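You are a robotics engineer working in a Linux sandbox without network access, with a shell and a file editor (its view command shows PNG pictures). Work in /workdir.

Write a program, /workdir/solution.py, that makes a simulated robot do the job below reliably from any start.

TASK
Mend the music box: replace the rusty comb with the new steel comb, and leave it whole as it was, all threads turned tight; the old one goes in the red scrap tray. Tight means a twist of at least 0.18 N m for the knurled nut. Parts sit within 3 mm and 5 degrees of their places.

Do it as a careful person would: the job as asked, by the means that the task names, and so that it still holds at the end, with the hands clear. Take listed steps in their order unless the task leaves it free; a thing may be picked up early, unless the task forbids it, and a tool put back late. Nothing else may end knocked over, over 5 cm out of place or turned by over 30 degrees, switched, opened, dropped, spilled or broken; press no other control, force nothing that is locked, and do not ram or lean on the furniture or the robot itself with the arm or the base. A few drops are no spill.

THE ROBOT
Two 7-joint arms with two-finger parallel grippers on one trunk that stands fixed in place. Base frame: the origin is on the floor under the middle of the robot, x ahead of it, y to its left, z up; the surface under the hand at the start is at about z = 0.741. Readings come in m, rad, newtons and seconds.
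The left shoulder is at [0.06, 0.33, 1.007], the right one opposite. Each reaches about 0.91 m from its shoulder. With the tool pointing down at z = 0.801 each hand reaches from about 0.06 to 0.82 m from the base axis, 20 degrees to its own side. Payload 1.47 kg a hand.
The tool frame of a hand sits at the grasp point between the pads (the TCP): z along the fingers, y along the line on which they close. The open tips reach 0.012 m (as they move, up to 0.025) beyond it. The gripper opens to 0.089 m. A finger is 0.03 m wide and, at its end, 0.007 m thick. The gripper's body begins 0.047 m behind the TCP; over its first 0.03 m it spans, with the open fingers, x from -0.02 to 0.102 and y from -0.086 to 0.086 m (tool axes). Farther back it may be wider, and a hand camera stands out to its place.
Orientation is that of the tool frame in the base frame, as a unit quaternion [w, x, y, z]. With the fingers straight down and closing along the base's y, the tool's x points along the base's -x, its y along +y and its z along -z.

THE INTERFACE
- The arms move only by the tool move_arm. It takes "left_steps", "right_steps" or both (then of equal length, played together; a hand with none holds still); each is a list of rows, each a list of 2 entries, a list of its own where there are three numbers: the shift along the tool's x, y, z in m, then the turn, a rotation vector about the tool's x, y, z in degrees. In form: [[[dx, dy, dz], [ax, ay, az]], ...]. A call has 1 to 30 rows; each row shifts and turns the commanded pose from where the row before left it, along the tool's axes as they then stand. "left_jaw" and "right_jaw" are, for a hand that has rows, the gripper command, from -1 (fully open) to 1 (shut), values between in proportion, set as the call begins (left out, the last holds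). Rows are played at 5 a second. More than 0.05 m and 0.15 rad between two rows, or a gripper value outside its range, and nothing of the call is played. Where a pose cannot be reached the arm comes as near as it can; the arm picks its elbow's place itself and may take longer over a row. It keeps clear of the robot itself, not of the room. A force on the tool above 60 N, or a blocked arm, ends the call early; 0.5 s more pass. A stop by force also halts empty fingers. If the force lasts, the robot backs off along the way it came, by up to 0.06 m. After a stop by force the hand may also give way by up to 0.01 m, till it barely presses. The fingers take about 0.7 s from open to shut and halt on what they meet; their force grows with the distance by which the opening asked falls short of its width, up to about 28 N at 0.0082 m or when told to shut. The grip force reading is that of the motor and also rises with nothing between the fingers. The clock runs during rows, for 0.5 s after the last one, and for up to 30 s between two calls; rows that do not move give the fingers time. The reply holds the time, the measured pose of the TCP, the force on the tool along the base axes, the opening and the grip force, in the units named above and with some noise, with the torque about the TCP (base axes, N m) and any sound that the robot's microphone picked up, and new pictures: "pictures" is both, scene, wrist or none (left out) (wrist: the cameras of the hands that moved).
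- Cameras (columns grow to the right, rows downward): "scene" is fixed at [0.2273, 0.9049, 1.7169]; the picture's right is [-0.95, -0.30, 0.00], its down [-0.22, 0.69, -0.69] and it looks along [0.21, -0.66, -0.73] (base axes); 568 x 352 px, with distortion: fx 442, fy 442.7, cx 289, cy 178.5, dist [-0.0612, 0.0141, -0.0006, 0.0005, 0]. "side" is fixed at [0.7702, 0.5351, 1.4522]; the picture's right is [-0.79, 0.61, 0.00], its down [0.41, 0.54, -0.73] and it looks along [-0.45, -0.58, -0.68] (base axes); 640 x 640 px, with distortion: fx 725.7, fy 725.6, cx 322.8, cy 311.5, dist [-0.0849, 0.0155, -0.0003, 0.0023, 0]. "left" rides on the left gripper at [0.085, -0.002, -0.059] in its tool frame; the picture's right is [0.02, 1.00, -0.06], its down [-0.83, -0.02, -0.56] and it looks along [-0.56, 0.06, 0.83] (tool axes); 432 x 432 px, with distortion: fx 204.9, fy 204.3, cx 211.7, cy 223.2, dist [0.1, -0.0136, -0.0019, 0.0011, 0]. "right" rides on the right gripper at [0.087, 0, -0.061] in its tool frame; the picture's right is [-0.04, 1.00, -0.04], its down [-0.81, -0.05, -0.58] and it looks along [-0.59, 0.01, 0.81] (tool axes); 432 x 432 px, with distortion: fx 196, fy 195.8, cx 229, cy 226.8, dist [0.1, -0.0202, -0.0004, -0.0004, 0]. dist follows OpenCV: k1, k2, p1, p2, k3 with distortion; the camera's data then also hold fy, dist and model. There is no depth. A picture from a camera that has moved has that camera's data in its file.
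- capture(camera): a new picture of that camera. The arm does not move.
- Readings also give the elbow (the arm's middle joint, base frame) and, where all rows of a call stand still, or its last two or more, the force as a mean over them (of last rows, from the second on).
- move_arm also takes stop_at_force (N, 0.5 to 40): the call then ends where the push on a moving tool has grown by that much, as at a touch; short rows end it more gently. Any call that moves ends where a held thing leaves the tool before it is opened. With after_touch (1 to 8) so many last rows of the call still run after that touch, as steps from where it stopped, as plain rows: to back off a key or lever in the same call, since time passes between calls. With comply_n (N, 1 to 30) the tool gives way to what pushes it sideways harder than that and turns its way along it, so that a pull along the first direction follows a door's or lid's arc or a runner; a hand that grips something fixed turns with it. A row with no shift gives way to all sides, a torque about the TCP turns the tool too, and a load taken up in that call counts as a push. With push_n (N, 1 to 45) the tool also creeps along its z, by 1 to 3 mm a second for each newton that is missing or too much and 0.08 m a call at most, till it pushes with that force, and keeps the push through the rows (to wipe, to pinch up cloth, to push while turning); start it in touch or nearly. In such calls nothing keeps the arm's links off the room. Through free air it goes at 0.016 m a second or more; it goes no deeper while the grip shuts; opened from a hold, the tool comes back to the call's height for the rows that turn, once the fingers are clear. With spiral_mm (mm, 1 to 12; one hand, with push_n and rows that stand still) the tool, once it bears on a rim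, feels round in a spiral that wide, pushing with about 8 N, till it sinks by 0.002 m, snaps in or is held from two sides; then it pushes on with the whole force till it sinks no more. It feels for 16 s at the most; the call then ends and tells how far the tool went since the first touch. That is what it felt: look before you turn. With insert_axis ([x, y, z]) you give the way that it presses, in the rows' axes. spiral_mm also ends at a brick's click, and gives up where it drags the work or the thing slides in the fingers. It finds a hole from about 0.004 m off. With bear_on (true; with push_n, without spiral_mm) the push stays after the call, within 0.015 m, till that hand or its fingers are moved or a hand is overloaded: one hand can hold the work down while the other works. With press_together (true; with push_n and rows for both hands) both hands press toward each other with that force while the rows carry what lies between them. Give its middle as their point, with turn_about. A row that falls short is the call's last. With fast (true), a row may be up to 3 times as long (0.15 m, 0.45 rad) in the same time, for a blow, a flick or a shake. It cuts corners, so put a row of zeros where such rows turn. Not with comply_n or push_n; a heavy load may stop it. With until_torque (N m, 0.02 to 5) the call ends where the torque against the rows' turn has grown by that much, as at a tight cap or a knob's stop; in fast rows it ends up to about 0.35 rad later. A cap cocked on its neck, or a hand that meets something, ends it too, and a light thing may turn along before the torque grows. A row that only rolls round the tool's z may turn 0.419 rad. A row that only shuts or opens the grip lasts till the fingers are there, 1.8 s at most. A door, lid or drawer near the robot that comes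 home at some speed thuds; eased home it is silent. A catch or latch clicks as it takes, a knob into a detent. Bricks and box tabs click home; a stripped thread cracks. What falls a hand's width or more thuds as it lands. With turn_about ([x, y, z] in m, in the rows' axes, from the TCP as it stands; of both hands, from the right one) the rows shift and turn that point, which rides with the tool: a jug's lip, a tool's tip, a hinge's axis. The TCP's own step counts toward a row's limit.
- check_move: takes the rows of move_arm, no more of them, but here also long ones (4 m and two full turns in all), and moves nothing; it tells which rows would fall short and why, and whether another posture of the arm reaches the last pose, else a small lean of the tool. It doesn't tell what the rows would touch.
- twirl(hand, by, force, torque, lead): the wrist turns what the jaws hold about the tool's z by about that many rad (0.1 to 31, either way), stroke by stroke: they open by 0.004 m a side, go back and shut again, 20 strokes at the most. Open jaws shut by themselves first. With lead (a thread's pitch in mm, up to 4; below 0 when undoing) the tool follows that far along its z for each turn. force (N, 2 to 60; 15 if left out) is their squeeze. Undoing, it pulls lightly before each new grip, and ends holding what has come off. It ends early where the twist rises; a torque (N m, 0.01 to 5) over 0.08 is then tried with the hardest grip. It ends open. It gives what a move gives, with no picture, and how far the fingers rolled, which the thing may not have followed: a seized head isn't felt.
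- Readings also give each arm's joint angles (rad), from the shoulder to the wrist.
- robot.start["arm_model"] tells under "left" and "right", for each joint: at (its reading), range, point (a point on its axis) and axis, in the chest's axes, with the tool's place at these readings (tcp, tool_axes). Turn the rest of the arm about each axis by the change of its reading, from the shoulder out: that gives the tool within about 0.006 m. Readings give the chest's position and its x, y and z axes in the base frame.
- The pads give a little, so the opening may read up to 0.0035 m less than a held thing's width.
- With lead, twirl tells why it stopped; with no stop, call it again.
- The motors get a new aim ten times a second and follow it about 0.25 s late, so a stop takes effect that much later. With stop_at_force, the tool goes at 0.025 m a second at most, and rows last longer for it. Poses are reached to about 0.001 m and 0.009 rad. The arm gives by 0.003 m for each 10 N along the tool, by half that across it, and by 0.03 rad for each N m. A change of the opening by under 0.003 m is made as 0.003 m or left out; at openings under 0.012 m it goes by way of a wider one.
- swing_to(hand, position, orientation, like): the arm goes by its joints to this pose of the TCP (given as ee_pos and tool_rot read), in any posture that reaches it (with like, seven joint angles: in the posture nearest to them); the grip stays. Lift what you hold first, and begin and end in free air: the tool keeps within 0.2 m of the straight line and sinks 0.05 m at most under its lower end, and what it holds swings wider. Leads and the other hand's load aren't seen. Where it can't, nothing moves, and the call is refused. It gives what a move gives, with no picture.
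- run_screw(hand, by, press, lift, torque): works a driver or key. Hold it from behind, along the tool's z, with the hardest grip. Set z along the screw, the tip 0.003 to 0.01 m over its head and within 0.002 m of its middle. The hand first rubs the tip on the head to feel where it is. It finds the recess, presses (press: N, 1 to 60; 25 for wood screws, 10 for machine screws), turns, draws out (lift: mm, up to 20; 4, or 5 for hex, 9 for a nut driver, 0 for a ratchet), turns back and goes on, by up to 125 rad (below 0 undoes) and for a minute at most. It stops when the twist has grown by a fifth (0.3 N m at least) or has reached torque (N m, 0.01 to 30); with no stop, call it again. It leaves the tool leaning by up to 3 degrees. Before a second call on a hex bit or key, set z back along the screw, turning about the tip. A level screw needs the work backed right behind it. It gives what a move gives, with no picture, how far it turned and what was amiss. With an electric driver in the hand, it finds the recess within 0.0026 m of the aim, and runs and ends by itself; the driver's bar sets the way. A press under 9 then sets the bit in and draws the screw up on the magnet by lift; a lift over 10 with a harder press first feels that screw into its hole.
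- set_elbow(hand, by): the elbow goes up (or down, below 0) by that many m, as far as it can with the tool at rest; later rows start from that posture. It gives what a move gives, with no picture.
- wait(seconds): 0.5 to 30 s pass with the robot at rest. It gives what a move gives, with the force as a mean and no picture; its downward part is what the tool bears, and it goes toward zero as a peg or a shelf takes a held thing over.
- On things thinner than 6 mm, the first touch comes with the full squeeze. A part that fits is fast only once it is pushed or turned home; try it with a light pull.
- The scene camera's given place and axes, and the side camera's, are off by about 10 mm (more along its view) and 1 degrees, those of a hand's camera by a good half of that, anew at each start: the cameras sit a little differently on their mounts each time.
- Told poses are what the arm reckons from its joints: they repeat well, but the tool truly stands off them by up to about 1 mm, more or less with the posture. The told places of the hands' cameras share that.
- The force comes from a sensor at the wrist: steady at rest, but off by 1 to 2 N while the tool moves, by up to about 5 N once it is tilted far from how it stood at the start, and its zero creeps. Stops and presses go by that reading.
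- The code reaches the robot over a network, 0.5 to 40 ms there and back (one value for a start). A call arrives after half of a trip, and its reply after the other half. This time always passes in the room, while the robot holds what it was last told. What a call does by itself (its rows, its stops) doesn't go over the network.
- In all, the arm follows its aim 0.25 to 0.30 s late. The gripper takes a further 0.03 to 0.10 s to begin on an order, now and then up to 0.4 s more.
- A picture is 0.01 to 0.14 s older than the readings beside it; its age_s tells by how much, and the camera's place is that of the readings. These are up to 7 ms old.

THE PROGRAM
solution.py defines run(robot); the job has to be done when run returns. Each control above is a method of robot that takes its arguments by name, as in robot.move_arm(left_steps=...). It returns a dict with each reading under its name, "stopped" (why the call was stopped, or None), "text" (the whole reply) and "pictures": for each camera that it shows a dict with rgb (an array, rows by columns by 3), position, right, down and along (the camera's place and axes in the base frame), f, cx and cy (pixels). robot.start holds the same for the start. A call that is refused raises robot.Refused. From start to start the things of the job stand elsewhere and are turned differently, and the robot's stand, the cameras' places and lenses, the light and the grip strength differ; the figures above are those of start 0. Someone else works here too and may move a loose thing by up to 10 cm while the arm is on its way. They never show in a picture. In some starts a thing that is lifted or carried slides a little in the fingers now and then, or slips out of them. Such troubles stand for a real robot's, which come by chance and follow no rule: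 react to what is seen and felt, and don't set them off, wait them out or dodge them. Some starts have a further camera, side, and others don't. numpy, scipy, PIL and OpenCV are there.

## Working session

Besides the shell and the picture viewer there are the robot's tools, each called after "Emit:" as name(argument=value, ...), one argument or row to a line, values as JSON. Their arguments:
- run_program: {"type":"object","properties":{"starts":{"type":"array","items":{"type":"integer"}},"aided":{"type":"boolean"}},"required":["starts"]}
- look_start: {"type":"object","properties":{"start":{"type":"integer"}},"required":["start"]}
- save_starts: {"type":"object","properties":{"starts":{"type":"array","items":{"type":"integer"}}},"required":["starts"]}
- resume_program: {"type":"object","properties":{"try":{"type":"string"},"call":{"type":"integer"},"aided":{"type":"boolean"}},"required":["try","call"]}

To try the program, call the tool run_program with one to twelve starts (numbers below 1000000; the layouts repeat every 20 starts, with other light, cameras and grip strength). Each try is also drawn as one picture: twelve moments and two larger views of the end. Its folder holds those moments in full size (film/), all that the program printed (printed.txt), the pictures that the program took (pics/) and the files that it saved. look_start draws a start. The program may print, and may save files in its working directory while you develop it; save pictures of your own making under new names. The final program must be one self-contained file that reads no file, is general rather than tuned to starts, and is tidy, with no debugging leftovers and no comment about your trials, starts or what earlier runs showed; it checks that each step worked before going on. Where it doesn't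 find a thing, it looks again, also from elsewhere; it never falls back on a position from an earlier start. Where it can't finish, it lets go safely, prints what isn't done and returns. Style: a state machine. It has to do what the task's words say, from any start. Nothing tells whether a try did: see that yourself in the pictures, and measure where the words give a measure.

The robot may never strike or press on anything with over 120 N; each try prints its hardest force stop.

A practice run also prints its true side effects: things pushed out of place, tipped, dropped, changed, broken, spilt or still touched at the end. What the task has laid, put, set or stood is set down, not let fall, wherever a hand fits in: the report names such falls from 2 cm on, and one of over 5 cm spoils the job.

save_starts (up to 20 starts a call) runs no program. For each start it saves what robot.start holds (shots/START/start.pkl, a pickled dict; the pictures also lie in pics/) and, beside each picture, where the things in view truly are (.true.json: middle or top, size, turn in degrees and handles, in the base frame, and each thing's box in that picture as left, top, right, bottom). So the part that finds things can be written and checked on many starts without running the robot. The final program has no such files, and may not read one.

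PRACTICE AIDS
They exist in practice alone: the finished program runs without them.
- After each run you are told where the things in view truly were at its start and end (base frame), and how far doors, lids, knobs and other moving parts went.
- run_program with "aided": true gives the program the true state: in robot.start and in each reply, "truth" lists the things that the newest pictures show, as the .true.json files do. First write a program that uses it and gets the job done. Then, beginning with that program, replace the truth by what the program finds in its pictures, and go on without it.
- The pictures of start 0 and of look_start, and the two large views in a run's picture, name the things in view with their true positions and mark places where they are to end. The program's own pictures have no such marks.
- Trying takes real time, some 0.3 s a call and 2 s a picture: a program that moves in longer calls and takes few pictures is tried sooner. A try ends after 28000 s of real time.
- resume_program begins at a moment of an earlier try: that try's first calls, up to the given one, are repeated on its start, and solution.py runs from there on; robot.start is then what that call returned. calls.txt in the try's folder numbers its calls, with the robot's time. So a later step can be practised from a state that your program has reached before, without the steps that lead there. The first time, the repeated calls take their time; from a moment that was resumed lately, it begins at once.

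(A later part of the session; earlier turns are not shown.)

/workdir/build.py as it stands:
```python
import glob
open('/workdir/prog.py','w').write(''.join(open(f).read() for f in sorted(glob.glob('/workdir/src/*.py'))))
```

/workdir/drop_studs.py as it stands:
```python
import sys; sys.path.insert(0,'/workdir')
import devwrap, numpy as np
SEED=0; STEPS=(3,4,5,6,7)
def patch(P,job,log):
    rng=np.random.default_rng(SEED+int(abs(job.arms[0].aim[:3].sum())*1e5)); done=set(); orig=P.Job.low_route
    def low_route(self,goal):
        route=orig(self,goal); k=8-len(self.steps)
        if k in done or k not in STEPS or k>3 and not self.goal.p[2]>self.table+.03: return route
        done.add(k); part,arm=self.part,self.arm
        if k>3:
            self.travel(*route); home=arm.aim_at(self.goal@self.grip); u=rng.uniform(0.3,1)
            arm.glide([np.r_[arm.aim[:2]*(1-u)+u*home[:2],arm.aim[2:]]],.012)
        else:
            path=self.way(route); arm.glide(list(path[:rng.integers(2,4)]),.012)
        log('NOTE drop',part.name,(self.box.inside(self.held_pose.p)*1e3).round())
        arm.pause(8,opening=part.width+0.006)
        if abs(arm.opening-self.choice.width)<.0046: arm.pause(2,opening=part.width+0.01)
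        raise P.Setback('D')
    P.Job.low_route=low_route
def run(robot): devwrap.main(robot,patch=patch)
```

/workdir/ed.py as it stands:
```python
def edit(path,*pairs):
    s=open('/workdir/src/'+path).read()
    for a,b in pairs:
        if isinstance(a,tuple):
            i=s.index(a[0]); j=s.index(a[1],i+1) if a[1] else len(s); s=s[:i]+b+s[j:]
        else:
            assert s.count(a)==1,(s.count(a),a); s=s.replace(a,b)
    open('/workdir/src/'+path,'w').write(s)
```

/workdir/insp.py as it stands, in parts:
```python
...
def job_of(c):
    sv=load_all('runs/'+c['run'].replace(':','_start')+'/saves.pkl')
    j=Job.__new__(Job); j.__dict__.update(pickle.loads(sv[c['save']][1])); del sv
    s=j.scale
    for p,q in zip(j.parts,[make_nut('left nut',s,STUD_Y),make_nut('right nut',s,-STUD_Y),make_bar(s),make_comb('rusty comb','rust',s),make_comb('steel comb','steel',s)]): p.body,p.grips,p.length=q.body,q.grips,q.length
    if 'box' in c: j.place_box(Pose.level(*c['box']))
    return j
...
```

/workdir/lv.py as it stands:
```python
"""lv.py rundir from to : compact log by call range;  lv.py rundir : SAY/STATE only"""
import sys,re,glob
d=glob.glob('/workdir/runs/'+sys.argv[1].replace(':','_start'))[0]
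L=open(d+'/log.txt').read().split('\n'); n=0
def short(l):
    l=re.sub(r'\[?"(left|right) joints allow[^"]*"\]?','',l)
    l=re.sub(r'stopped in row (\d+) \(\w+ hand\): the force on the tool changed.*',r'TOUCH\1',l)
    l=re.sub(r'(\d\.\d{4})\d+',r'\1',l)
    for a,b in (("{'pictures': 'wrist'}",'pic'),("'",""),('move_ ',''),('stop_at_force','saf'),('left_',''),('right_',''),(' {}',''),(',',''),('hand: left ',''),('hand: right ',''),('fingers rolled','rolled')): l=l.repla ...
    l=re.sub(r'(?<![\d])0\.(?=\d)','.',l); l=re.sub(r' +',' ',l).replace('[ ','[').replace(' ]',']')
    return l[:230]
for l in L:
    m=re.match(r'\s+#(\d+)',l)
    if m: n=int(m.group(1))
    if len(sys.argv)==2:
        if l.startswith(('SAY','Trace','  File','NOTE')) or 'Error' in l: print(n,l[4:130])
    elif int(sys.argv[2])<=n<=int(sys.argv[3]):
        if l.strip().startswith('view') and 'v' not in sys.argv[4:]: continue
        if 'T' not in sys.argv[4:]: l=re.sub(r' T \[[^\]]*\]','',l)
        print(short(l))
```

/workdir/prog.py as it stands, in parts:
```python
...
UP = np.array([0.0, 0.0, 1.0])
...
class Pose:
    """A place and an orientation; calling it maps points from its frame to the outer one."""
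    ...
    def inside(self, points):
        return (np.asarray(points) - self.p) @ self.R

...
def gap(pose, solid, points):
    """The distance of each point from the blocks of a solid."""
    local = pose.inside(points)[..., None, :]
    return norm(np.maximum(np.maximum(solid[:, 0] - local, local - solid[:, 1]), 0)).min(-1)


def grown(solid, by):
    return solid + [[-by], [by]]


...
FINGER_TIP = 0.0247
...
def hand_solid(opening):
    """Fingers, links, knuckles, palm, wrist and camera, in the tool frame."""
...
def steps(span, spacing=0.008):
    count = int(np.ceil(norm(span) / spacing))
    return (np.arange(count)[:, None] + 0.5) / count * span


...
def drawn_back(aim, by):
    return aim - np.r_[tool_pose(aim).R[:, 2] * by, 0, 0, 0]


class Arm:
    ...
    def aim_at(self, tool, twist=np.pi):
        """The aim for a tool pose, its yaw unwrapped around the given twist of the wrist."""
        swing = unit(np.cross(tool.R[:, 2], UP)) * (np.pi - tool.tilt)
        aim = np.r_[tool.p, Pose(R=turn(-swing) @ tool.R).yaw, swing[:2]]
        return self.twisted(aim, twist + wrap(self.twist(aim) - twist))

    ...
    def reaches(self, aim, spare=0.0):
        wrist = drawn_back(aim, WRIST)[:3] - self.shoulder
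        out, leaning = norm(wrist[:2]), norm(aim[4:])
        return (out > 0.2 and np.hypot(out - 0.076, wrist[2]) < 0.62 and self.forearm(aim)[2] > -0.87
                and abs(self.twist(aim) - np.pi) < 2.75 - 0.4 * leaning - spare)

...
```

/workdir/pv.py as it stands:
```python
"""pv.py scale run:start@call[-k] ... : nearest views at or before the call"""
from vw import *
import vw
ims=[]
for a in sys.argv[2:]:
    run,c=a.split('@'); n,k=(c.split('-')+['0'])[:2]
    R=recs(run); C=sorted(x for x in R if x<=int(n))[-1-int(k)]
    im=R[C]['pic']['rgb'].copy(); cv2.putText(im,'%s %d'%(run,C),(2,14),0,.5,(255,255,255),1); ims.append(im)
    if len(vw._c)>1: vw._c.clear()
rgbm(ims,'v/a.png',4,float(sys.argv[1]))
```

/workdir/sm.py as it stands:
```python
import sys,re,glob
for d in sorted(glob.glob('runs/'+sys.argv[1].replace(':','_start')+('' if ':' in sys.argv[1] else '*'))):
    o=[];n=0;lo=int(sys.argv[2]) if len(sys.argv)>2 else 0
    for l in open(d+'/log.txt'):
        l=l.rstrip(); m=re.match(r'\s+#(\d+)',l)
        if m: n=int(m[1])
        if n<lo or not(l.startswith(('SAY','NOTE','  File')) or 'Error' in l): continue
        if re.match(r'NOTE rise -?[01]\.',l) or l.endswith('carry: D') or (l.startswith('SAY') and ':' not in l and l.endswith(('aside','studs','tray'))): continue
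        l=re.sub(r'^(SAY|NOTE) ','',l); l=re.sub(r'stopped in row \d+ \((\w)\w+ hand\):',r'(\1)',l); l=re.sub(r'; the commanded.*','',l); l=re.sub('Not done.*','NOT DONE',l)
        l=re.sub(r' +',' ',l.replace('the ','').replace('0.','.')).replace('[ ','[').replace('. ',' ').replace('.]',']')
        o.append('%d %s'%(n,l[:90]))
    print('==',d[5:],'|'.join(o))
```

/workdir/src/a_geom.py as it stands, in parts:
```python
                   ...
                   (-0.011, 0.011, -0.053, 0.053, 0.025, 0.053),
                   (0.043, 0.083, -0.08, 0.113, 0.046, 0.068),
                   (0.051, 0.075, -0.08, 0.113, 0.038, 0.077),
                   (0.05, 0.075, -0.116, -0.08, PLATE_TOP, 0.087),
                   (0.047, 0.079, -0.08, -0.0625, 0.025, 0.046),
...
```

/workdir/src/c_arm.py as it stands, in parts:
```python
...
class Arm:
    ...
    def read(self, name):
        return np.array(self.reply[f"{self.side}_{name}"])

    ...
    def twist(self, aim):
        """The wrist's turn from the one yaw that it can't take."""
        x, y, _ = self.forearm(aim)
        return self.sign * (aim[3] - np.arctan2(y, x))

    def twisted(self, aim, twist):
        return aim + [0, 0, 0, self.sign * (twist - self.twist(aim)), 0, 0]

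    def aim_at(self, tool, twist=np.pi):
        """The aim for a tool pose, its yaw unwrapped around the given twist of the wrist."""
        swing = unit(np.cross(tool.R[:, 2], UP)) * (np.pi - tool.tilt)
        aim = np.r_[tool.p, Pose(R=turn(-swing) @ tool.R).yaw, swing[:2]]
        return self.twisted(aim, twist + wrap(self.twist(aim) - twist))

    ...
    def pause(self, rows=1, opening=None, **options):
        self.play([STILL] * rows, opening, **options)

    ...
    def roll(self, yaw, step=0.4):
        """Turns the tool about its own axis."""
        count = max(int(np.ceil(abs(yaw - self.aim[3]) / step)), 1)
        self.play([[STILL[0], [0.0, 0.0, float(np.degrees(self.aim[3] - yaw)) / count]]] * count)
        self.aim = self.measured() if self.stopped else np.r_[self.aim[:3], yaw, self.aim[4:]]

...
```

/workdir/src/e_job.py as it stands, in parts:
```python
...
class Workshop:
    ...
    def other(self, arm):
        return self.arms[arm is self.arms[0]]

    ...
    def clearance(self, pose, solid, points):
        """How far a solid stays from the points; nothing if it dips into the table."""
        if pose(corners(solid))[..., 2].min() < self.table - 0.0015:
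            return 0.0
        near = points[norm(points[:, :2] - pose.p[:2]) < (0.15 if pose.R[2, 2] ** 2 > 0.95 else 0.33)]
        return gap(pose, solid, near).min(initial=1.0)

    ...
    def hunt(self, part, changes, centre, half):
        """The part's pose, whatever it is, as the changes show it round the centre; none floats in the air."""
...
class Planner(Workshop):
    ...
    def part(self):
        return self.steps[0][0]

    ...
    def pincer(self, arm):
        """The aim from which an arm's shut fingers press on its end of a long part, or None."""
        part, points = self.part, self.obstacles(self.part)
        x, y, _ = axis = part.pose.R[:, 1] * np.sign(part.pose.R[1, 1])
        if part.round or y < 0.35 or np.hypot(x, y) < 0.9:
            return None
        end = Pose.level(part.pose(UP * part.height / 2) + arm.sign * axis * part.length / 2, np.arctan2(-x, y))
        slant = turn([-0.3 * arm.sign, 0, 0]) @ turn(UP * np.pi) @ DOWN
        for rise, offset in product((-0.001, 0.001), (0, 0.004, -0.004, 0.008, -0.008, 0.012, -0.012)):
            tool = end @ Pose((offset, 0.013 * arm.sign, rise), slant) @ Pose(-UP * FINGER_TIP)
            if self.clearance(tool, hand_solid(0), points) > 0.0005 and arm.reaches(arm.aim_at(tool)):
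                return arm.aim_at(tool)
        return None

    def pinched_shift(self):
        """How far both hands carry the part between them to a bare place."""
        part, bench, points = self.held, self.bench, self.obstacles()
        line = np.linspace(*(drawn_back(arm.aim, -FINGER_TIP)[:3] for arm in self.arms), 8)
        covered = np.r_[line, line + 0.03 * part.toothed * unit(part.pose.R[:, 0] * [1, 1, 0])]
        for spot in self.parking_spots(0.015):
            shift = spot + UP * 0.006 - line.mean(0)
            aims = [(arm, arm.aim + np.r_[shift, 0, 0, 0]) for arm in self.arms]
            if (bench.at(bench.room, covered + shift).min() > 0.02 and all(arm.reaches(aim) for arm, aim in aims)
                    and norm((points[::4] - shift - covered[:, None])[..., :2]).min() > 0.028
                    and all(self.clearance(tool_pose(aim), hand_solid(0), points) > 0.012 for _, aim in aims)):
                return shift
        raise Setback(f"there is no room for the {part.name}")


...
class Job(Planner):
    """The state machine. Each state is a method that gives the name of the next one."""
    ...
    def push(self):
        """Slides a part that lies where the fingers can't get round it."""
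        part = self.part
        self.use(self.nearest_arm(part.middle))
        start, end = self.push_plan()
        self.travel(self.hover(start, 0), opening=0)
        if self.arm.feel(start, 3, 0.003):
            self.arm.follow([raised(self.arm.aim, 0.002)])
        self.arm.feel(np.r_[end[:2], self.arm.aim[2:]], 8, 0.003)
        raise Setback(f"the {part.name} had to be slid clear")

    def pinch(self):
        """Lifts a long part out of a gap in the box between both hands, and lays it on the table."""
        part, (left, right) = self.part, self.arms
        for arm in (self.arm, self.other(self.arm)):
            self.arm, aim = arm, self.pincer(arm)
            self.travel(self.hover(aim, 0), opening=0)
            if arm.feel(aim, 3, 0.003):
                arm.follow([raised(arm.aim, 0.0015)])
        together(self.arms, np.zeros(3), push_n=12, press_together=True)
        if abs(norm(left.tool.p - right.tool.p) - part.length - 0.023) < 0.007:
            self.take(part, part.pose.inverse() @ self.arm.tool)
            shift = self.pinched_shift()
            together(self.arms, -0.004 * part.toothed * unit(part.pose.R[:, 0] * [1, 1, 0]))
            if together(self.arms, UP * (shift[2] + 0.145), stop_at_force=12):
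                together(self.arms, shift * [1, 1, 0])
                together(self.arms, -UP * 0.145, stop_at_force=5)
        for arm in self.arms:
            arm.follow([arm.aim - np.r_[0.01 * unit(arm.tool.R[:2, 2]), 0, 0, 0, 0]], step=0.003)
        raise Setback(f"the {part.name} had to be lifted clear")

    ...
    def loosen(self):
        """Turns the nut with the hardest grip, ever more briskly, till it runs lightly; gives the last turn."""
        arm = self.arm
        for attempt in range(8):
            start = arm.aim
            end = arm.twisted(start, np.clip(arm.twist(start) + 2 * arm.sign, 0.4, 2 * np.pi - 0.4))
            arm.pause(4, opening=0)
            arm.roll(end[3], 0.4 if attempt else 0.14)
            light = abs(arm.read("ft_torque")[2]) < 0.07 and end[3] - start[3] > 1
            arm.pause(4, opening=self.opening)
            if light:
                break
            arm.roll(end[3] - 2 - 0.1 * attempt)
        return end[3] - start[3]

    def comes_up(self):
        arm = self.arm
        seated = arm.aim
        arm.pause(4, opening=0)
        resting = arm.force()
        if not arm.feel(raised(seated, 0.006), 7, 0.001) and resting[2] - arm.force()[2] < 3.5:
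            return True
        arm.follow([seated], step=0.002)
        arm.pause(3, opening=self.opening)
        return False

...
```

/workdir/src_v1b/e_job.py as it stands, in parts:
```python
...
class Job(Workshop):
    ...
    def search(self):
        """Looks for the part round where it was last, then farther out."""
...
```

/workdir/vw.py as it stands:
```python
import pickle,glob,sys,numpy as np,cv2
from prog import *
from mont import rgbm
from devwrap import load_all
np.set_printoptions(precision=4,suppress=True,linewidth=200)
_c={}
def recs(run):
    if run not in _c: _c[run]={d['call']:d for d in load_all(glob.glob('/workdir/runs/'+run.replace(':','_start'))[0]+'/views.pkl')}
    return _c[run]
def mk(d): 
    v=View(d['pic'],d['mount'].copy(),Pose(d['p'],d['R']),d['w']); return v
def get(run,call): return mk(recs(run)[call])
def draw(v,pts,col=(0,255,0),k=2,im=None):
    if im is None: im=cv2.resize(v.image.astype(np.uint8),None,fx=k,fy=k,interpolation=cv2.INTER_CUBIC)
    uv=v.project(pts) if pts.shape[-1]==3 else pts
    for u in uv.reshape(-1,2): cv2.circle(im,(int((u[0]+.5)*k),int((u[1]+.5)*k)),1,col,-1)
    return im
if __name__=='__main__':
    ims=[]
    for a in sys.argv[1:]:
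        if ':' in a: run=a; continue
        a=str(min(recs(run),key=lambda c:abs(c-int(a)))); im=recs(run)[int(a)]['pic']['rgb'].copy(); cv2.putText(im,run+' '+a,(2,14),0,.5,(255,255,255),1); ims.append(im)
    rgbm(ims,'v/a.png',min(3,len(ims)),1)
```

```bash
cd /workdir && python3 pv.py .8 033:162@273-2 033:162@273-1 033:162@273 033:162@261-3 033:161@392-2 033:161@392-1 033:161@392 033:161@386-3; python3 sm.py 033:178 | tr '|' '\n' | grep -v "hunt[16] " | tail -22 | tr '\n' '|' | cut -c1-1300; grep -E "calib" runs/033_start178/log.txt | awk '{print $2,$3,$5}' | uniq | tail -14 | tr '\n' ';'
```

```text
612 hunt12 [31 17 53] t125 c.42 e.31 off 2 t126|612 push|616 push: steel comb had to be slid clear|657 hunt12 [31 17 53] t125 c.41 e.31 off 1 t126|657 push|661 push: steel comb had to be slid clear|687 hunt12 [31 16 53] t56 c.42 e.32 off 1 t126|687 push|691 push: steel comb had to be slid clear|732 hunt12 [31 17 53] t125 c.38 e.32 off 1 t126|732 push|736 push: steel comb had to be slid clear|762 hunt12 [31 17 53] t55 c.40 e.31 off 1 t126|762 push|766 push: steel comb had to be slid clear|792 hunt12 [31 16 53] t125 c.38 e.32 off 1 t126|792 push|796 push: steel comb had to be slid clear|822 hunt12 [31 16 53] t124 c.38 e.32 off 1 t126|822 push|826 push: steel comb had to be slid clear|826 NOT DONE|
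[0.3771 0.1641 ];[0.3478 0.1943 ];[0.3505 0.1918 ];[0.3309 0.2116 ];[0.3315 0.2114 ];[0.3002 0.2411 ];[0.2975 0.2443 ];[0.2912 0.2502 ];[0.2896 0.2519 ];[0.2923 0.252 ];[0.2691 0.2721 ];[0.2666 0.2749 ];[0.2668 0.2761 ];[0.2672 0.2777 ];
```

View /workdir/v/a.png

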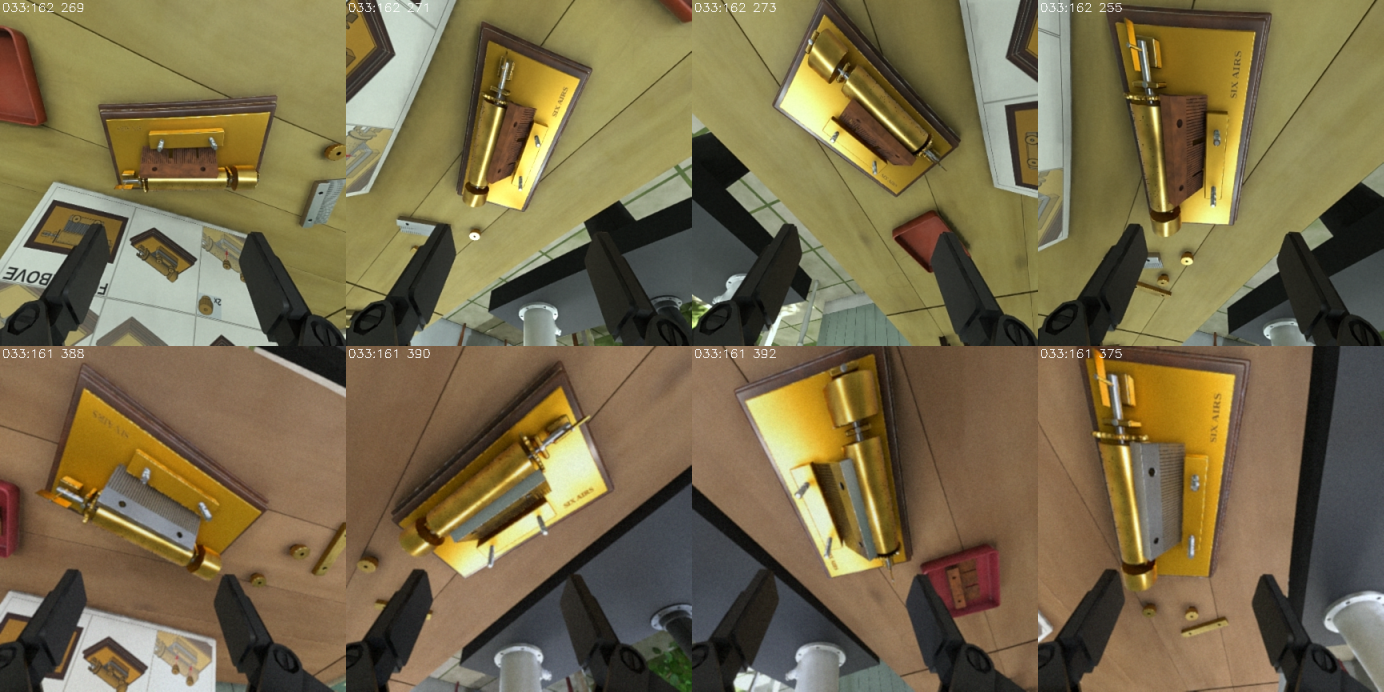

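```bash
cd /workdir && python3 - <<'E'
from ed import edit
edit('e_job.py',(("        for rise, offset in product((-0.001, 0.001)","    def pinched_shift"),'''        edge, best = np.linspace([-0.012, 0, 0], [0.012, 0, 0], 25) - [0, 0.003 * arm.sign, 0], (3, None)
        for offset, rise in product(np.arange(-0.018, 0.019, 0.002), np.arange(-0.004, 0.005, 0.002)):
            tool = end @ Pose((offset, 0.013 * arm.sign, rise - 0.002), slant) @ Pose(-UP * FINGER_TIP)
            hold = (gap(part.pose, grown(part.solid, -0.001), end(edge + [offset, 0, rise])) == 0).sum()
            hold = min(hold, 12) - 400 * abs(rise - 0.001) - 100 * abs(offset)
            if hold > best[0] and self.clearance(tool, hand_solid(0), points) > 0.001:
                best = (hold, arm.aim_at(tool)) if arm.reaches(arm.aim_at(tool)) else best
        return best[1]

'''),("self.arm.aim[2:]], 8, 0.003)","self.arm.aim[2:]], 4, 0.003)"))
E
python3 build.py; cat > t35.py <<'E'
from insp import *
for a in sys.argv[1:]:
    run,c=a.split('@'); j=job_of(dict(run='033:'+run,save=int(c))); p=j.part; o=[]
    for arm in j.arms:
        aim=j.pincer(arm); o.append(None if aim is None else (j.box.inside(drawn_back(aim,-FINGER_TIP)[:3])/j.scale*1e3).round())
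    print(a,'s%.2f'%j.scale,(j.box.inside(p.pose(UP*p.height/2))/j.scale*1e3).round(),*o)
E
python3 t35.py 161@392 162@273 162@299 165@387 165@414 166@383 166@224 169@307 171@387 172@209 178@333 179@212 160@215; python3 lv.py 033:164 224 243 | cut -c1-170
```

```text
161@392 s1.00 [41. -6. 66.] [27. 62. 61.] [ 26. -74.  60.]
162@273 s0.94 [ 39. -11.  68.] None [ 31. -80.  70.]
162@299 s0.94 [ 39. -31.  67.] None [  32. -100.   67.]
165@387 s1.06 [ 39. -15.  68.] None [ 33. -82.  69.]
165@414 s1.06 [ 39. -31.  68.] None [ 33. -98.  66.]
166@383 s0.98 [40. -4. 68.] [26. 64. 62.] [ 26. -72.  61.]
166@224 s0.98 [ 39. -24.  69.] [32. 45. 71.] [ 32. -92.  71.]
169@307 s1.07 [40. -9. 68.] None [ 28. -76.  62.]
171@387 s1.04 [40.  3. 66.] None [ 27. -64.  62.]
172@209 s1.03 [39. -9. 68.] None [ 33. -76.  70.]
178@333 s0.99 [40. -5. 66.] [26. 63. 60.] [ 27. -73.  61.]
179@212 s0.98 [ 39. -27.  68.] None [ 31. -95.  66.]
160@215 s1.06 [ 18. -28.  56.] [26. 38. 56.] [ 11. -95.  55.]
 #224 816.3 l n1 pic p [.4164 .058 .8865] F [.26 -.38 -.39] w .0884 j [-0. 0. .7 -2.1] 
NOTE hunt12 [37 -6 49] t23 c-.00 e.35 off 3 t20
STATE found call 224 t 816.3 [([.403 .053 .789] -57.0 20)] grip [-.1 0. 31.2]
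STATE locate call 224 t 816.3 [([.403 .053 .789] -57.0 20)] grip [-.1 0. 31.2]
NOTE pinch
STATE pinch call 224 t 816.3 [([.403 .053 .789] -57.0 20)] grip [-.1 0. 31.2]
 #225 833.0 l n30 {jaw: 1.0} p [.3567 .1071 .8638] F [.8 -.5 -.1] w .0 j [-.2 -.4 .9 -.1] 
 #226 835.4 l n9 p [.34 .1195 .8573] F [.8 -.5 -.3] w .0 j [-.2 -.6 .9 .5] 
 #227 839.0 l n15 {saf: 3} p [.3477 .108 .8144] F [.1 -.3 .0] w .0 j [-.3 -.3 1.1 .4] 
 #228 845.7 r n30 {jaw: 1.0} p [.4206 -.0892 .8935] F [-.4 .5 .4] w .0 j [0. -0. .5 -.5] 
 #229 847.4 r n6 p [.4417 -.034 .8696] F [-.5 .6 .4] w .0 j [.1 .2 .5 -.2] 
 #230 851.8 r n19 {saf: 3} p [.433 -.0202 .817] F [-.2 .4 .3] w .0 j [.1 .3 .5 -.2] 
 #231 853.3 l n5 {push_n: 12 press_together: True} p [.3526 .1021 .8139] F [-5.58 8.51 4.26] w .0 j [-.4 -.3 1.1 .5] 
 #232 855.4 l n5 p [.3524 .1019 .814] F [-4.3 15.0 4.3] w .0 j [-.4 -.3 1.1 .5] 
 #233 859.8 l n12 {saf: 12} p [.3499 .0989 .9078] F [-4.6 7.4 -1.8] w .0 j [-.2 -.6 .9 .6] 
 #234 863.5 l n16 p [.2387 .0305 .9066] F [-5.8 8.3 -1.7] w .0 j [.1 -.9 1. .9] 
 #235 868.9 l n18 {saf: 5} p [.238 .0308 .7963] F [.3 -.5 -.2] w .0 j [-.2 -.6 1.5 .7] TOUCH15
 #236 870.2 l n4 p [.2376 .0316 .7961] F [.4 -.5 -.1] w .0 j [-.2 -.6 1.5 .7] 
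 #237 871.2 l n2 p [.2376 .0315 .7961] F [.33 -.38 -.14] w .0 j [-.2 -.6 1.5 .7] 
SAY pinch: the arm fell short of its aim
STATE recover call 237 t 871.2 [([.282 -.022 .743] -60.0 0)] grip [-7.7 -69.9 27.6]
 #238 872.6 l n3 {jaw: .7752} p [.2376 .0315 .7961] F [.37 -.4 -.15] w .0099 j [-.2 -.6 1.5 .7] 
 #239 873.3 l n11 p [.2376 .0315 .7961] F [.3 -.6 -.1] w .0099 j [-.2 -.6 1.5 .7] ["left hand out of reach approached as far as the arm can: row 1 (row 1: the arm would m
 #240 874.3 l n2 p [.2376 .0315 .7961] F [.38 -.41 -.15] w .0099 j [-.2 -.6 1.5 .7] 
 #241 875.3 l n2 p [.2377 .0314 .8095] F [.1 -.2 -.4] w .0099 j [-.1 -.6 1.4 .7] 
 #242 876.0 l n30 p [.2377 .0313 .8096] F [.1 -.2 -.3] w .0099 j [-.1 -.6 1.4 .7] ["left hand out of reach approached as far as the arm can: row 1 (row 1: the arm would m
 #243 877.0 l n2 p [.2377 .0313 .8096] F [.2 -.21 -.3] w .0099 j [-.1 -.6 1.4 .7] 
SAY recover: the arm fell short of its aim
STATE recover call 243 t 877.0 [([.282 -.022 .743] -60.0 0)] grip [-7.7 -69.9 27.6]
```

```bash
cd /workdir && grep -m1 -o "left hand out of reach.*" runs/033_start164/log.txt | cut -c1-260; python3 - <<'E'
from ed import edit
edit('a_geom.py',("""                   (0.043, 0.083, -0.08, 0.113, 0.046, 0.068),
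                   (0.051, 0.075, -0.08, 0.113, 0.038, 0.077),
""","""                   (0.043, 0.083, -0.08, 0.113, 0.05, 0.063),
                   (0.046, 0.08, -0.08, 0.113, 0.044, 0.07),
                   (0.052, 0.074, -0.08, 0.113, 0.038, 0.077),
"""))
edit('e_job.py',("np.arange(-0.004, 0.005, 0.002)):","np.arange(-0.008, 0.005, 0.002)):"),("np.arange(-0.018, 0.019, 0.002)","np.arange(-0.02, 0.021, 0.002)"),
("gap(part.pose, grown(part.solid, -0.001), end(","gap(part.pose, part.solid, end("),
("- 400 * abs(rise - 0.001) - 100 * abs(offset)","- 300 * abs(rise - 0.001) - 50 * abs(offset)"),("0], (3, None)","0], (0, None)"))
E
python3 build.py; time python3 t35.py 161@392 162@273 162@299 165@387 165@414 166@383 166@224 169@307 171@387 172@209 178@333 179@212 160@215
```

```text
left hand out of reach, approached as far as the arm can: row 1']
161@392 s1.00 [41. -6. 66.] [27. 62. 61.] [ 28. -74.  66.]
162@273 s0.94 [ 39. -11.  68.] [29. 58. 68.] [ 27. -80.  65.]
162@299 s0.94 [ 39. -31.  67.] [25. 38. 61.] [  32. -100.   67.]
165@387 s1.06 [ 39. -15.  68.] [31. 53. 66.] [ 29. -82.  67.]
165@414 s1.06 [ 39. -31.  68.] [31. 37. 66.] [ 33. -98.  66.]
166@383 s0.98 [40. -4. 68.] [28. 64. 66.] [ 26. -72.  61.]
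166@224 s0.98 [ 39. -24.  69.] [26. 45. 61.] [ 32. -92.  67.]
169@307 s1.07 [40. -9. 68.] [29. 59. 66.] [ 30. -76.  66.]
171@387 s1.04 [40.  3. 66.] [23. 71. 61.] [ 30. -64.  66.]
172@209 s1.03 [39. -9. 68.] [29. 59. 66.] [ 29. -76.  66.]
178@333 s0.99 [40. -5. 66.] [26. 63. 60.] [ 27. -73.  59.]
179@212 s0.98 [ 39. -27.  68.] [29. 41. 68.] [ 31. -95.  66.]
160@215 s1.06 [ 18. -28.  56.] [26. 38. 54.] [ 11. -95.  55.]
real	0m9.963s
user	0m8.769s
sys	0m0.891s
```

```bash
cd /workdir && grep -h -o "(row [0-9]*: [^)]*)" runs/0[23]*/log.txt | sed 's/row [0-9]*/row/' | cut -c1-200 | sort | uniq -c | sort -rn | head; grep -H "out of reach" runs/02[5-9]*/log.txt runs/03*/log.txt | sed -E 's/runs\/(.*)\/log.txt: +(#[0-9]+) [0-9.]+ move_ (.) .* p (\[[^]]*\]).* j (\[[^]]*\]).*/\1 \2 \3 \4 \5/' | cut -c1-110 | head -20; python3 lv.py 028:152 183 190 | cut -c1-200
```

```text
     34 (row: joint 1 at its end (1 is at the shoulder)
     14 (row: joint 2, 4 at its end (1 is at the shoulder)
      3 (row: the arm is stretched; short by 0.005 m and 0.0 rad)
      3 (row: the arm is stretched; short by 0.0 m and 0.087 rad)
      2 (row: the arm is stretched; short by 0.006 m and 0.0 rad)
      1 (row: the arm would meet the robot's body; short by 0.012 m and 0.087 rad)
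      1 (row: the arm would meet the robot's body; short by 0.01 m and 0.0 rad)
      1 (row: the arm is stretched; short by 0.015 m and 0.105 rad)
      1 (row: the arm is stretched; short by 0.011 m and 0.035 rad)
      1 (row: the arm is stretched; short by 0.007 m and 0.0 rad)
runs/025_start100/log.txt:   #7 13.0 set_e r n0 {'hand': 'right', 'by': 0.3} p [0.2998, -0.4204, 1.0408] F [0.
runs/025_start100/log.txt:   #151 601.4 set_e l n0 {'hand': 'left', 'by': 0.3} p [0.3005, 0.4197, 1.0394] F [-
runs/025_start100/log.txt:   #187 690.0 set_e r n0 {'hand': 'right', 'by': 0.3} p [0.3001, -0.419, 1.0403] F [
runs/025_start100/log.txt:   #377 1367.7 set_e l n0 {'hand': 'left', 'by': 0.3} p [0.2989, 0.4194, 1.0396] F [
runs/025_start101/log.txt:   #7 13.4 set_e r n0 {'hand': 'right', 'by': 0.3} p [0.2997, -0.4198, 1.0418] F [0.
runs/025_start101/log.txt:   #166 676.9 set_e l n0 {'hand': 'left', 'by': 0.3} p [0.2991, 0.4198, 1.0399] F [-
runs/025_start101/log.txt:   #202 763.1 set_e r n0 {'hand': 'right', 'by': 0.3} p [0.3005, -0.4209, 1.0414] F 
runs/025_start101/log.txt:   #275 911.9 set_e l n0 {'hand': 'left', 'by': 0.3} p [0.2995, 0.4203, 1.041] F [-0
runs/025_start101/log.txt:   #399 1453.6 set_e l n0 {'hand': 'left', 'by': 0.3} p [0.3005, 0.4204, 1.0423] F [
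runs/025_start102/log.txt:   #7 13.1 set_e r n0 {'hand': 'right', 'by': 0.3} p [0.2998, -0.4194, 1.0418] F [-0
runs/025_start102/log.txt:   #172 735.3 set_e l n0 {'hand': 'left', 'by': 0.3} p [0.3007, 0.4194, 1.0502] F [0
runs/025_start102/log.txt:   #203 813.1 set_e r n0 {'hand': 'right', 'by': 0.3} p [0.2996, -0.4199, 1.0476] F 
runs/025_start102/log.txt:   #226 880.3 set_e l n0 {'hand': 'left', 'by': 0.3} p [0.2993, 0.4193, 1.0496] F [0
runs/025_start102/log.txt:   #236 917.9 set_e r n0 {'hand': 'right', 'by': 0.3} p [0.3004, -0.4186, 1.0496] F 
runs/025_start102/log.txt:   #428 1624.5 set_e l n0 {'hand': 'left', 'by': 0.3} p [0.3016, 0.4205, 1.0484] F [
runs/025_start103/log.txt:   #7 13.1 set_e r n0 {'hand': 'right', 'by': 0.3} p [0.2993, -0.42, 1.0413] F [0.0,
runs/025_start103/log.txt:   #33 68.9 set_e l n0 {'hand': 'left', 'by': 0.3} p [0.2991, 0.4192, 1.0441] F [-0.
runs/025_start103/log.txt:   #181 768.2 set_e l n0 {'hand': 'left', 'by': 0.3} p [0.299, 0.4193, 1.044] F [0.7
runs/025_start103/log.txt:   #214 846.7 set_e r n0 {'hand': 'right', 'by': 0.3} p [0.2997, -0.42, 1.044] F [-0
runs/025_start103/log.txt:   #231 892.5 set_e l n0 {'hand': 'left', 'by': 0.3} p [0.2996, 0.4193, 1.0448] F [0
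 #183 693.9 l n7 p [.5284 .1086 .849] F [-.6 .6 .5] w .0399 j [-.3 .4 .8 -3.1] 
 #184 695.4 l n4 {jaw: 1.0} p [.5279 .108 .8492] F [-.71 -.12 .23] w .0264 j [-.3 .4 .8 -3.1] 
 #185 697.0 l n5 p [.5284 .109 .8481] F [-.2 1.4 .3] w .0261 j [0. .3 .4 -1.2] 
 #186 698.5 l n4 {jaw: .0886} p [.5285 .1085 .8485] F [-.39 .58 .12] w .0408 j [0. .3 .4 -1.2] 
 #187 701.1 l n7 p [.5289 .1088 .849] F [-.1 .4 .4] w .0408 j [-.7 1.6 1.8 -3.1] [left hand out of reach approached as far as the arm can: row 7 (row 7: joint 7 at its end (1 is at the shoulder); shor
 #188 701.9 l n1 p [.5286 .1086 .8475] F [-.1 .4 .2] w .0408 j [-.7 1.6 1.8 -3.1] 
 #189 702.9 l n2 p [.5285 .1085 .8476] F [-.19 .39 .29] w .0408 j [-.7 1.6 1.8 -3.1] 
SAY unscrew: the arm fell short of its aim
STATE recover call 189 t 702.9 [([.535 .38 .747] -9.0 0) ([.528 .108 .829] -29.0 0)] grip [.1 -0. 27.9]
 #190 704.0 r n3 {jaw: -1.0} p [.2998 -.4201 1.042] F [.27 -.02 .06] w .0888 j [-.4 -.8 0. -2.6] 
```

```bash
cd /workdir && python3 - <<'E'
from ed import edit
edit('c_arm.py',("    def aim_at(self, tool",'''    def turned(self, by):
        """The yaw after a turn by so much, or as far as the wrist goes."""
        return self.twisted(self.aim, np.clip(self.twist(self.aim) + self.sign * by, 0.45, 2 * np.pi - 0.45))[3]

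    def aim_at(self, tool'''))
edit('e_job.py',(("            start = arm.aim\n            end = arm.twisted(start","    def comes_up"),'''            stroke = arm.turned(2) - arm.aim[3]
            arm.pause(4, opening=0)
            arm.roll(arm.turned(2), 0.4 if attempt else 0.14)
            light = abs(arm.read("ft_torque")[2]) < 0.07 and stroke > 1
            arm.pause(4, opening=self.opening)
            if light:
                break
            arm.roll(arm.turned(-2 - 0.1 * attempt))
        return stroke

'''),
("""        for arm in (self.arm, self.other(self.arm)):
            self.arm, aim""","""        self.rest(self.arm)
        for arm in self.arms:
            self.arm, aim"""))
s=open('drop_studs.py').read().replace("STEPS=(3,4,5,6,7)","STEPS=(2,3,4)").replace("    P.Job.low_route=low_route\n","""    P.Job.low_route=low_route
    end=P.Job.end_step
    def end_step(self):
        r=end(self)
        if 8-len(self.steps)>max(STEPS): self.steps.clear()
        return r
    P.Job.end_step=end_step
""")
open('drop_studs.py','w').write(s)
open('sm3.py','w').write('''"""events per drop, short: sm3.py RUN [n]"""
import subprocess,re,sys
for l in subprocess.run(['python3','sm.py',sys.argv[1]],capture_output=True,text=True).stdout.splitlines():
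    if not l.strip(): continue
    head,rest=re.match(r'== (\\S+) ?(.*)',l).groups()
    ev=[e for e in rest.split('|') if not re.search(r' hunt[16] |rise| pinch$| push$',e)]
    out=[];n=0
    for e in ev:
        if ' drop ' in e: n=0; e='\\n   '+re.sub(r' \\[.*','',e).replace(' drop','')
        n+=1
        e=re.sub(r'(rusty|steel) comb |(left|right) nut |clamp bar ','',e) if n>1 else e
        e=e.replace('hunt12 ','').replace('pinch: had to be lifted clear','pinched').replace('set_aside: has to be gripped afresh','regrip').replace('push: had to be slid clear','slid').replace('The music box is mended.','OK')
        e=re.sub(r' c-?\\d?\\.\\d+ e\\.\\d+','',e)
        if n<=int((sys.argv+[7])[2]) or 'NOT DONE' in e or 'OK' in e: out.append(e)
    print(head[9:],'|'.join(out))
''')
E
python3 build.py; cp drop_studs.py solution.py
```

```text
(no output)
```

Emit:
run_program(
  starts=[181,182,183,185,186,187,189,191,198,199],
  aided=true,
)

```text
start 181: the program ran to its end; ended at 1702 s after 543 calls; force stops 0; side effects: none; picture: runs/034_start181/film.png
truly, at the start (base frame, m): cylinder music box middle [0.357, 0.003, 0.785], turned -106.0 degrees; steel comb middle [0.541, 0.128, 0.748], turned 25.0 degrees; brass clamp bar middle [0.328, 0.011, 0.811], turned -106.0 degrees; knurled nut middle [0.338, 0.044, 0.826], turned 168.0 degrees; knurled nut middle [0.319, -0.021, 0.824], turned -106.0 degrees; rusty comb middle [0.344, 0.007, 0.801], turned -106.0 degrees; red scrap tray top [0.436, -0.254, 0.746], turned -98.0 degrees; red scrap tray middle [0.436, -0.254, 0.753], turned -98.0 degrees; leaflet middle [0.738, -0.007, 0.884], turned -99.0 degrees
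truly, at the end (base frame, m): cylinder music box middle [0.356, 0.003, 0.785], turned -107.0 degrees; steel comb middle [0.343, 0.007, 0.801], turned -107.0 degrees; brass clamp bar middle [0.324, 0.246, 0.746], turned -82.0 degrees; knurled nut middle [0.385, 0.245, 0.75], turned -161.0 degrees; knurled nut middle [0.455, 0.215, 0.75], turned 109.0 degrees; rusty comb middle [0.443, -0.255, 0.752], turned -98.0 degrees; red scrap tray top [0.436, -0.254, 0.746], turned -98.0 degrees; red scrap tray middle [0.436, -0.254, 0.753], turned -98.0 degrees
steel comb has to be gripped afresh|The music box is mended.

start 182: the program ran to its end; ended at 1823 s after 599 calls; force stops 0; side effects: none; picture: runs/034_start182/film.png
truly, at the start (base frame, m): cylinder music box middle [0.547, -0.004, 0.789], turned -60.0 degrees; steel comb middle [0.526, 0.273, 0.753], turned 34.0 degrees; brass clamp bar middle [0.522, -0.018, 0.813], turned -60.0 degrees; knurled nut middle [0.507, 0.009, 0.825], turned 150.0 degrees; knurled nut middle [0.538, -0.046, 0.825], turned -60.0 degrees; rusty comb middle [0.536, -0.011, 0.803], turned -60.0 degrees; red scrap tray top [0.586, -0.297, 0.751], turned -71.0 degrees; red scrap tray middle [0.586, -0.297, 0.758], turned -71.0 degrees
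truly, at the end (base frame, m): cylinder music box middle [0.547, -0.004, 0.789], turned -60.0 degrees; steel comb middle [0.536, -0.011, 0.803], turned -61.0 degrees; brass clamp bar middle [0.461, -0.247, 0.752], turned -101.0 degrees; knurled nut middle [0.445, 0.2, 0.755], turned -20.0 degrees; knurled nut middle [0.444, 0.29, 0.755], turned -61.0 degrees; rusty comb middle [0.592, -0.296, 0.757], turned -71.0 degrees; red scrap tray top [0.586, -0.297, 0.751], turned -71.0 degrees; red scrap tray middle [0.586, -0.297, 0.758], turned -71.0 degrees
steel comb has to be gripped afresh|The music box is mended.

start 183: the program ran to its end; ended at 2112 s after 691 calls; force stops 0; side effects: none; picture: runs/034_start183/film.png
truly, at the start (base frame, m): cylinder music box middle [0.485, 0.034, 0.791], turned -88.0 degrees; steel comb middle [0.565, 0.326, 0.751], turned -80.0 degrees; brass clamp bar middle [0.452, 0.033, 0.819], turned -88.0 degrees; knurled nut middle [0.451, 0.07, 0.833], turned 161.0 degrees; knurled nut middle [0.454, -0.003, 0.833], turned -88.0 degrees; rusty comb middle [0.47, 0.034, 0.808], turned -88.0 degrees; red scrap tray top [0.417, -0.309, 0.748], turned -83.0 degrees; red scrap tray middle [0.417, -0.309, 0.755], turned -83.0 degrees; leaflet middle [0.73, -0.026, 0.876], turned -93.0 degrees
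truly, at the end (base frame, m): cylinder music box middle [0.483, 0.033, 0.791], turned -89.0 degrees; steel comb middle [0.313, 0.021, 0.751], turned 151.0 degrees; brass clamp bar middle [0.446, 0.349, 0.749], turned -33.0 degrees; knurled nut middle [0.445, 0.275, 0.753], turned 17.0 degrees; knurled nut middle [0.505, 0.244, 0.753], turned -151.0 degrees; rusty comb middle [0.424, -0.309, 0.755], turned -83.0 degrees; red scrap tray top [0.417, -0.309, 0.748], turned -83.0 degrees; red scrap tray middle [0.417, -0.309, 0.755], turned -83.0 degrees
steel comb onto the studs, clamp bar onto the studs, left nu

start 185: the program ran to its end; ended at 1892 s after 568 calls; force stops 0; side effects: none; picture: runs/034_start185/film.png
truly, at the start (base frame, m): cylinder music box middle [0.417, -0.021, 0.783], turned -25.0 degrees; steel comb middle [0.462, 0.202, 0.743], turned 179.0 degrees; brass clamp bar middle [0.404, -0.05, 0.811], turned -25.0 degrees; knurled nut middle [0.372, -0.035, 0.824], turned -25.0 degrees; knurled nut middle [0.437, -0.065, 0.824], turned -25.0 degrees; rusty comb middle [0.411, -0.035, 0.799], turned -25.0 degrees; red scrap tray top [0.452, -0.303, 0.741], turned -95.0 degrees; red scrap tray middle [0.452, -0.303, 0.748], turned -95.0 degrees; round polish tin middle [0.702, -0.416, 0.751], turned -77.0 degrees; leaflet middle [0.684, 0.052, 0.86], turned -89.0 degrees
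truly, at the end (base frame, m): cylinder music box middle [0.418, -0.021, 0.783], turned -25.0 degrees; steel comb middle [0.412, -0.034, 0.799], turned -25.0 degrees; brass clamp bar middle [0.355, -0.152, 0.742], turned -26.0 degrees; knurled nut middle [0.339, 0.185, 0.746], turned 118.0 degrees; knurled nut middle [0.488, 0.094, 0.746], turned 109.0 degrees; rusty comb middle [0.457, -0.304, 0.747], turned -94.0 degrees; red scrap tray top [0.452, -0.303, 0.741], turned -95.0 degrees; red scrap tray middle [0.452, -0.303, 0.748], turned -95.0 degrees
e steel comb had to be lifted clear|The music box is mended.

start 186: the program ran to its end; ended at 1071 s after 267 calls; force stops 0; side effects: none; picture: runs/034_start186/film.png
truly, at the start (base frame, m): cylinder music box middle [0.313, 0.06, 0.772], turned -91.0 degrees; steel comb middle [0.498, 0.06, 0.736], turned -15.0 degrees; brass clamp bar middle [0.284, 0.06, 0.798], turned -91.0 degrees; knurled nut middle [0.284, 0.093, 0.81], turned -91.0 degrees; knurled nut middle [0.283, 0.027, 0.811], turned 157.0 degrees; rusty comb middle [0.3, 0.06, 0.788], turned -91.0 degrees; red scrap tray top [0.401, -0.296, 0.734], turned -102.0 degrees; red scrap tray middle [0.401, -0.296, 0.742], turned -102.0 degrees; leaflet middle [0.719, 0.0, 0.863], turned -103.0 degrees
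truly, at the end (base frame, m): cylinder music box middle [0.312, 0.061, 0.772], turned -91.0 degrees; steel comb middle [0.498, 0.06, 0.736], turned -15.0 degrees; brass clamp bar middle [0.312, 0.092, 0.786], turned -89.0 degrees; knurled nut middle [0.37, 0.289, 0.738], turned 105.0 degrees; knurled nut middle [0.417, 0.247, 0.738], turned -141.0 degrees; rusty comb middle [0.299, 0.061, 0.787], turned -91.0 degrees; red scrap tray top [0.401, -0.296, 0.734], turned -102.0 degrees; red scrap tray middle [0.401, -0.296, 0.742], turned -102.0 degrees
clamp bar aside, rusty comb into the tray, steel comb onto t

start 187: the program ran to its end; ended at 1752 s after 568 calls; force stops 0; side effects: none; picture: runs/034_start187/film.png
truly, at the start (base frame, m): cylinder music box middle [0.442, 0.107, 0.785], turned -69.0 degrees; steel comb middle [0.596, 0.231, 0.746], turned -72.0 degrees; brass clamp bar middle [0.413, 0.096, 0.812], turned -69.0 degrees; knurled nut middle [0.4, 0.129, 0.826], turned 131.0 degrees; knurled nut middle [0.425, 0.063, 0.824], turned -69.0 degrees; rusty comb middle [0.428, 0.102, 0.801], turned -69.0 degrees; red scrap tray top [0.55, -0.194, 0.744], turned -97.0 degrees; red scrap tray middle [0.55, -0.194, 0.75], turned -97.0 degrees; leaflet middle [0.79, 0.165, 0.876], turned -84.0 degrees
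truly, at the end (base frame, m): cylinder music box middle [0.442, 0.107, 0.785], turned -69.0 degrees; steel comb middle [0.428, 0.102, 0.801], turned -69.0 degrees; brass clamp bar middle [0.385, 0.393, 0.745], turned -132.0 degrees; knurled nut middle [0.415, 0.335, 0.748], turned -22.0 degrees; knurled nut middle [0.565, -0.055, 0.748], turned -86.0 degrees; rusty comb middle [0.555, -0.194, 0.75], turned -96.0 degrees; red scrap tray top [0.55, -0.194, 0.744], turned -97.0 degrees; red scrap tray middle [0.55, -0.194, 0.75], turned -97.0 degrees
steel comb has to be gripped afresh|The music box is mended.

start 189: the program ran to its end; ended at 1733 s after 563 calls; force stops 0; side effects: none; picture: runs/034_start189/film.png
truly, at the start (base frame, m): cylinder music box middle [0.555, -0.046, 0.782], turned -95.0 degrees; steel comb middle [0.458, 0.195, 0.742], turned -134.0 degrees; brass clamp bar middle [0.523, -0.043, 0.809], turned -95.0 degrees; knurled nut middle [0.526, -0.007, 0.824], turned -81.0 degrees; knurled nut middle [0.52, -0.079, 0.823], turned -95.0 degrees; rusty comb middle [0.54, -0.045, 0.798], turned -95.0 degrees; red scrap tray top [0.46, -0.305, 0.739], turned -85.0 degrees; red scrap tray middle [0.46, -0.305, 0.746], turned -85.0 degrees; leaflet middle [0.818, 0.061, 0.874], turned -87.0 degrees
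truly, at the end (base frame, m): cylinder music box middle [0.556, -0.046, 0.782], turned -95.0 degrees; steel comb middle [0.541, -0.044, 0.798], turned -95.0 degrees; brass clamp bar middle [0.393, 0.015, 0.74], turned -64.0 degrees; knurled nut middle [0.579, 0.2, 0.744], turned 112.0 degrees; knurled nut middle [0.537, 0.274, 0.744], turned -33.0 degrees; rusty comb middle [0.465, -0.306, 0.746], turned -85.0 degrees; red scrap tray top [0.46, -0.305, 0.739], turned -85.0 degrees; red scrap tray middle [0.46, -0.305, 0.746], turned -85.0 degrees
steel comb has to be gripped afresh|The music box is mended.

start 191: the program ran to its end; ended at 1831 s after 568 calls; force stops 0; side effects: none; picture: runs/034_start191/film.png
truly, at the start (base frame, m): cylinder music box middle [0.552, -0.121, 0.785], turned -138.0 degrees; steel comb middle [0.457, 0.284, 0.746], turned 121.0 degrees; brass clamp bar middle [0.531, -0.098, 0.812], turned -138.0 degrees; knurled nut middle [0.557, -0.074, 0.825], turned -138.0 degrees; knurled nut middle [0.505, -0.122, 0.826], turned 74.0 degrees; rusty comb middle [0.543, -0.11, 0.801], turned -138.0 degrees; red scrap tray top [0.58, -0.355, 0.744], turned -90.0 degrees; red scrap tray middle [0.58, -0.355, 0.751], turned -90.0 degrees
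truly, at the end (base frame, m): cylinder music box middle [0.552, -0.121, 0.785], turned -138.0 degrees; steel comb middle [0.544, -0.11, 0.801], turned -138.0 degrees; brass clamp bar middle [0.512, -0.04, 0.744], turned -138.0 degrees; knurled nut middle [0.58, 0.139, 0.748], turned 116.0 degrees; knurled nut middle [0.49, 0.14, 0.748], turned 127.0 degrees; rusty comb middle [0.586, -0.355, 0.75], turned -90.0 degrees; red scrap tray top [0.58, -0.355, 0.744], turned -90.0 degrees; red scrap tray middle [0.58, -0.355, 0.751], turned -90.0 degrees; black key middle [0.457, 0.697, 0.753], turned -87.0 degrees
steel comb has to be gripped afresh|The music box is mended.

start 198: the program ran to its end; ended at 1796 s after 555 calls; force stops 0; side effects: none; picture: runs/034_start198/film.png
truly, at the start (base frame, m): cylinder music box middle [0.45, 0.129, 0.79], turned -50.0 degrees; steel comb middle [0.466, 0.447, 0.752], turned 88.0 degrees; brass clamp bar middle [0.427, 0.109, 0.816], turned -50.0 degrees; knurled nut middle [0.405, 0.135, 0.829], turned 94.0 degrees; knurled nut middle [0.449, 0.083, 0.828], turned -50.0 degrees; rusty comb middle [0.439, 0.12, 0.805], turned -50.0 degrees; red scrap tray top [0.507, -0.17, 0.75], turned -75.0 degrees; red scrap tray middle [0.507, -0.17, 0.757], turned -75.0 degrees; leaflet middle [0.711, 0.203, 0.89], turned -89.0 degrees
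truly, at the end (base frame, m): cylinder music box middle [0.45, 0.128, 0.79], turned -50.0 degrees; steel comb middle [0.44, 0.12, 0.805], turned -49.0 degrees; brass clamp bar middle [0.329, -0.043, 0.751], turned -3.0 degrees; knurled nut middle [0.355, 0.334, 0.754], turned 100.0 degrees; knurled nut middle [0.43, 0.335, 0.754], turned 140.0 degrees; rusty comb middle [0.513, -0.169, 0.756], turned -76.0 degrees; red scrap tray top [0.507, -0.17, 0.75], turned -75.0 degrees; grooved post middle [0.455, -0.703, 0.785], turned -83.0 degrees; red scrap tray middle [0.507, -0.17, 0.757], turned -75.0 degrees; grooved post middle [0.53, -0.695, 0.785], turned -88.0 degrees
steel comb has to be gripped afresh|The music box is mended.

start 199: the program ran to its end; ended at 1676 s after 529 calls; force stops 0; side effects: none; picture: runs/034_start199/film.png
truly, at the start (base frame, m): cylinder music box middle [0.449, 0.187, 0.775], turned -84.0 degrees; steel comb middle [0.442, 0.397, 0.739], turned -143.0 degrees; brass clamp bar middle [0.42, 0.184, 0.801], turned -84.0 degrees; knurled nut middle [0.417, 0.217, 0.814], turned -132.0 degrees; knurled nut middle [0.423, 0.15, 0.813], turned -84.0 degrees; rusty comb middle [0.436, 0.185, 0.791], turned -84.0 degrees; red scrap tray top [0.489, -0.209, 0.737], turned -87.0 degrees; red scrap tray middle [0.489, -0.209, 0.744], turned -87.0 degrees
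truly, at the end (base frame, m): cylinder music box middle [0.449, 0.187, 0.775], turned -84.0 degrees; steel comb middle [0.436, 0.185, 0.791], turned -84.0 degrees; brass clamp bar middle [0.508, -0.04, 0.737], turned -81.0 degrees; knurled nut middle [0.4, 0.441, 0.741], turned 19.0 degrees; knurled nut middle [0.445, -0.056, 0.741], turned -10.0 degrees; rusty comb middle [0.484, -0.197, 0.743], turned 93.0 degrees; red scrap tray top [0.489, -0.209, 0.737], turned -87.0 degrees; red scrap tray middle [0.489, -0.209, 0.744], turned -87.0 degrees; grooved post middle [0.403, -0.739, 0.773], turned -87.0 degrees
e steel comb had to be lifted clear|The music box is mended.
```

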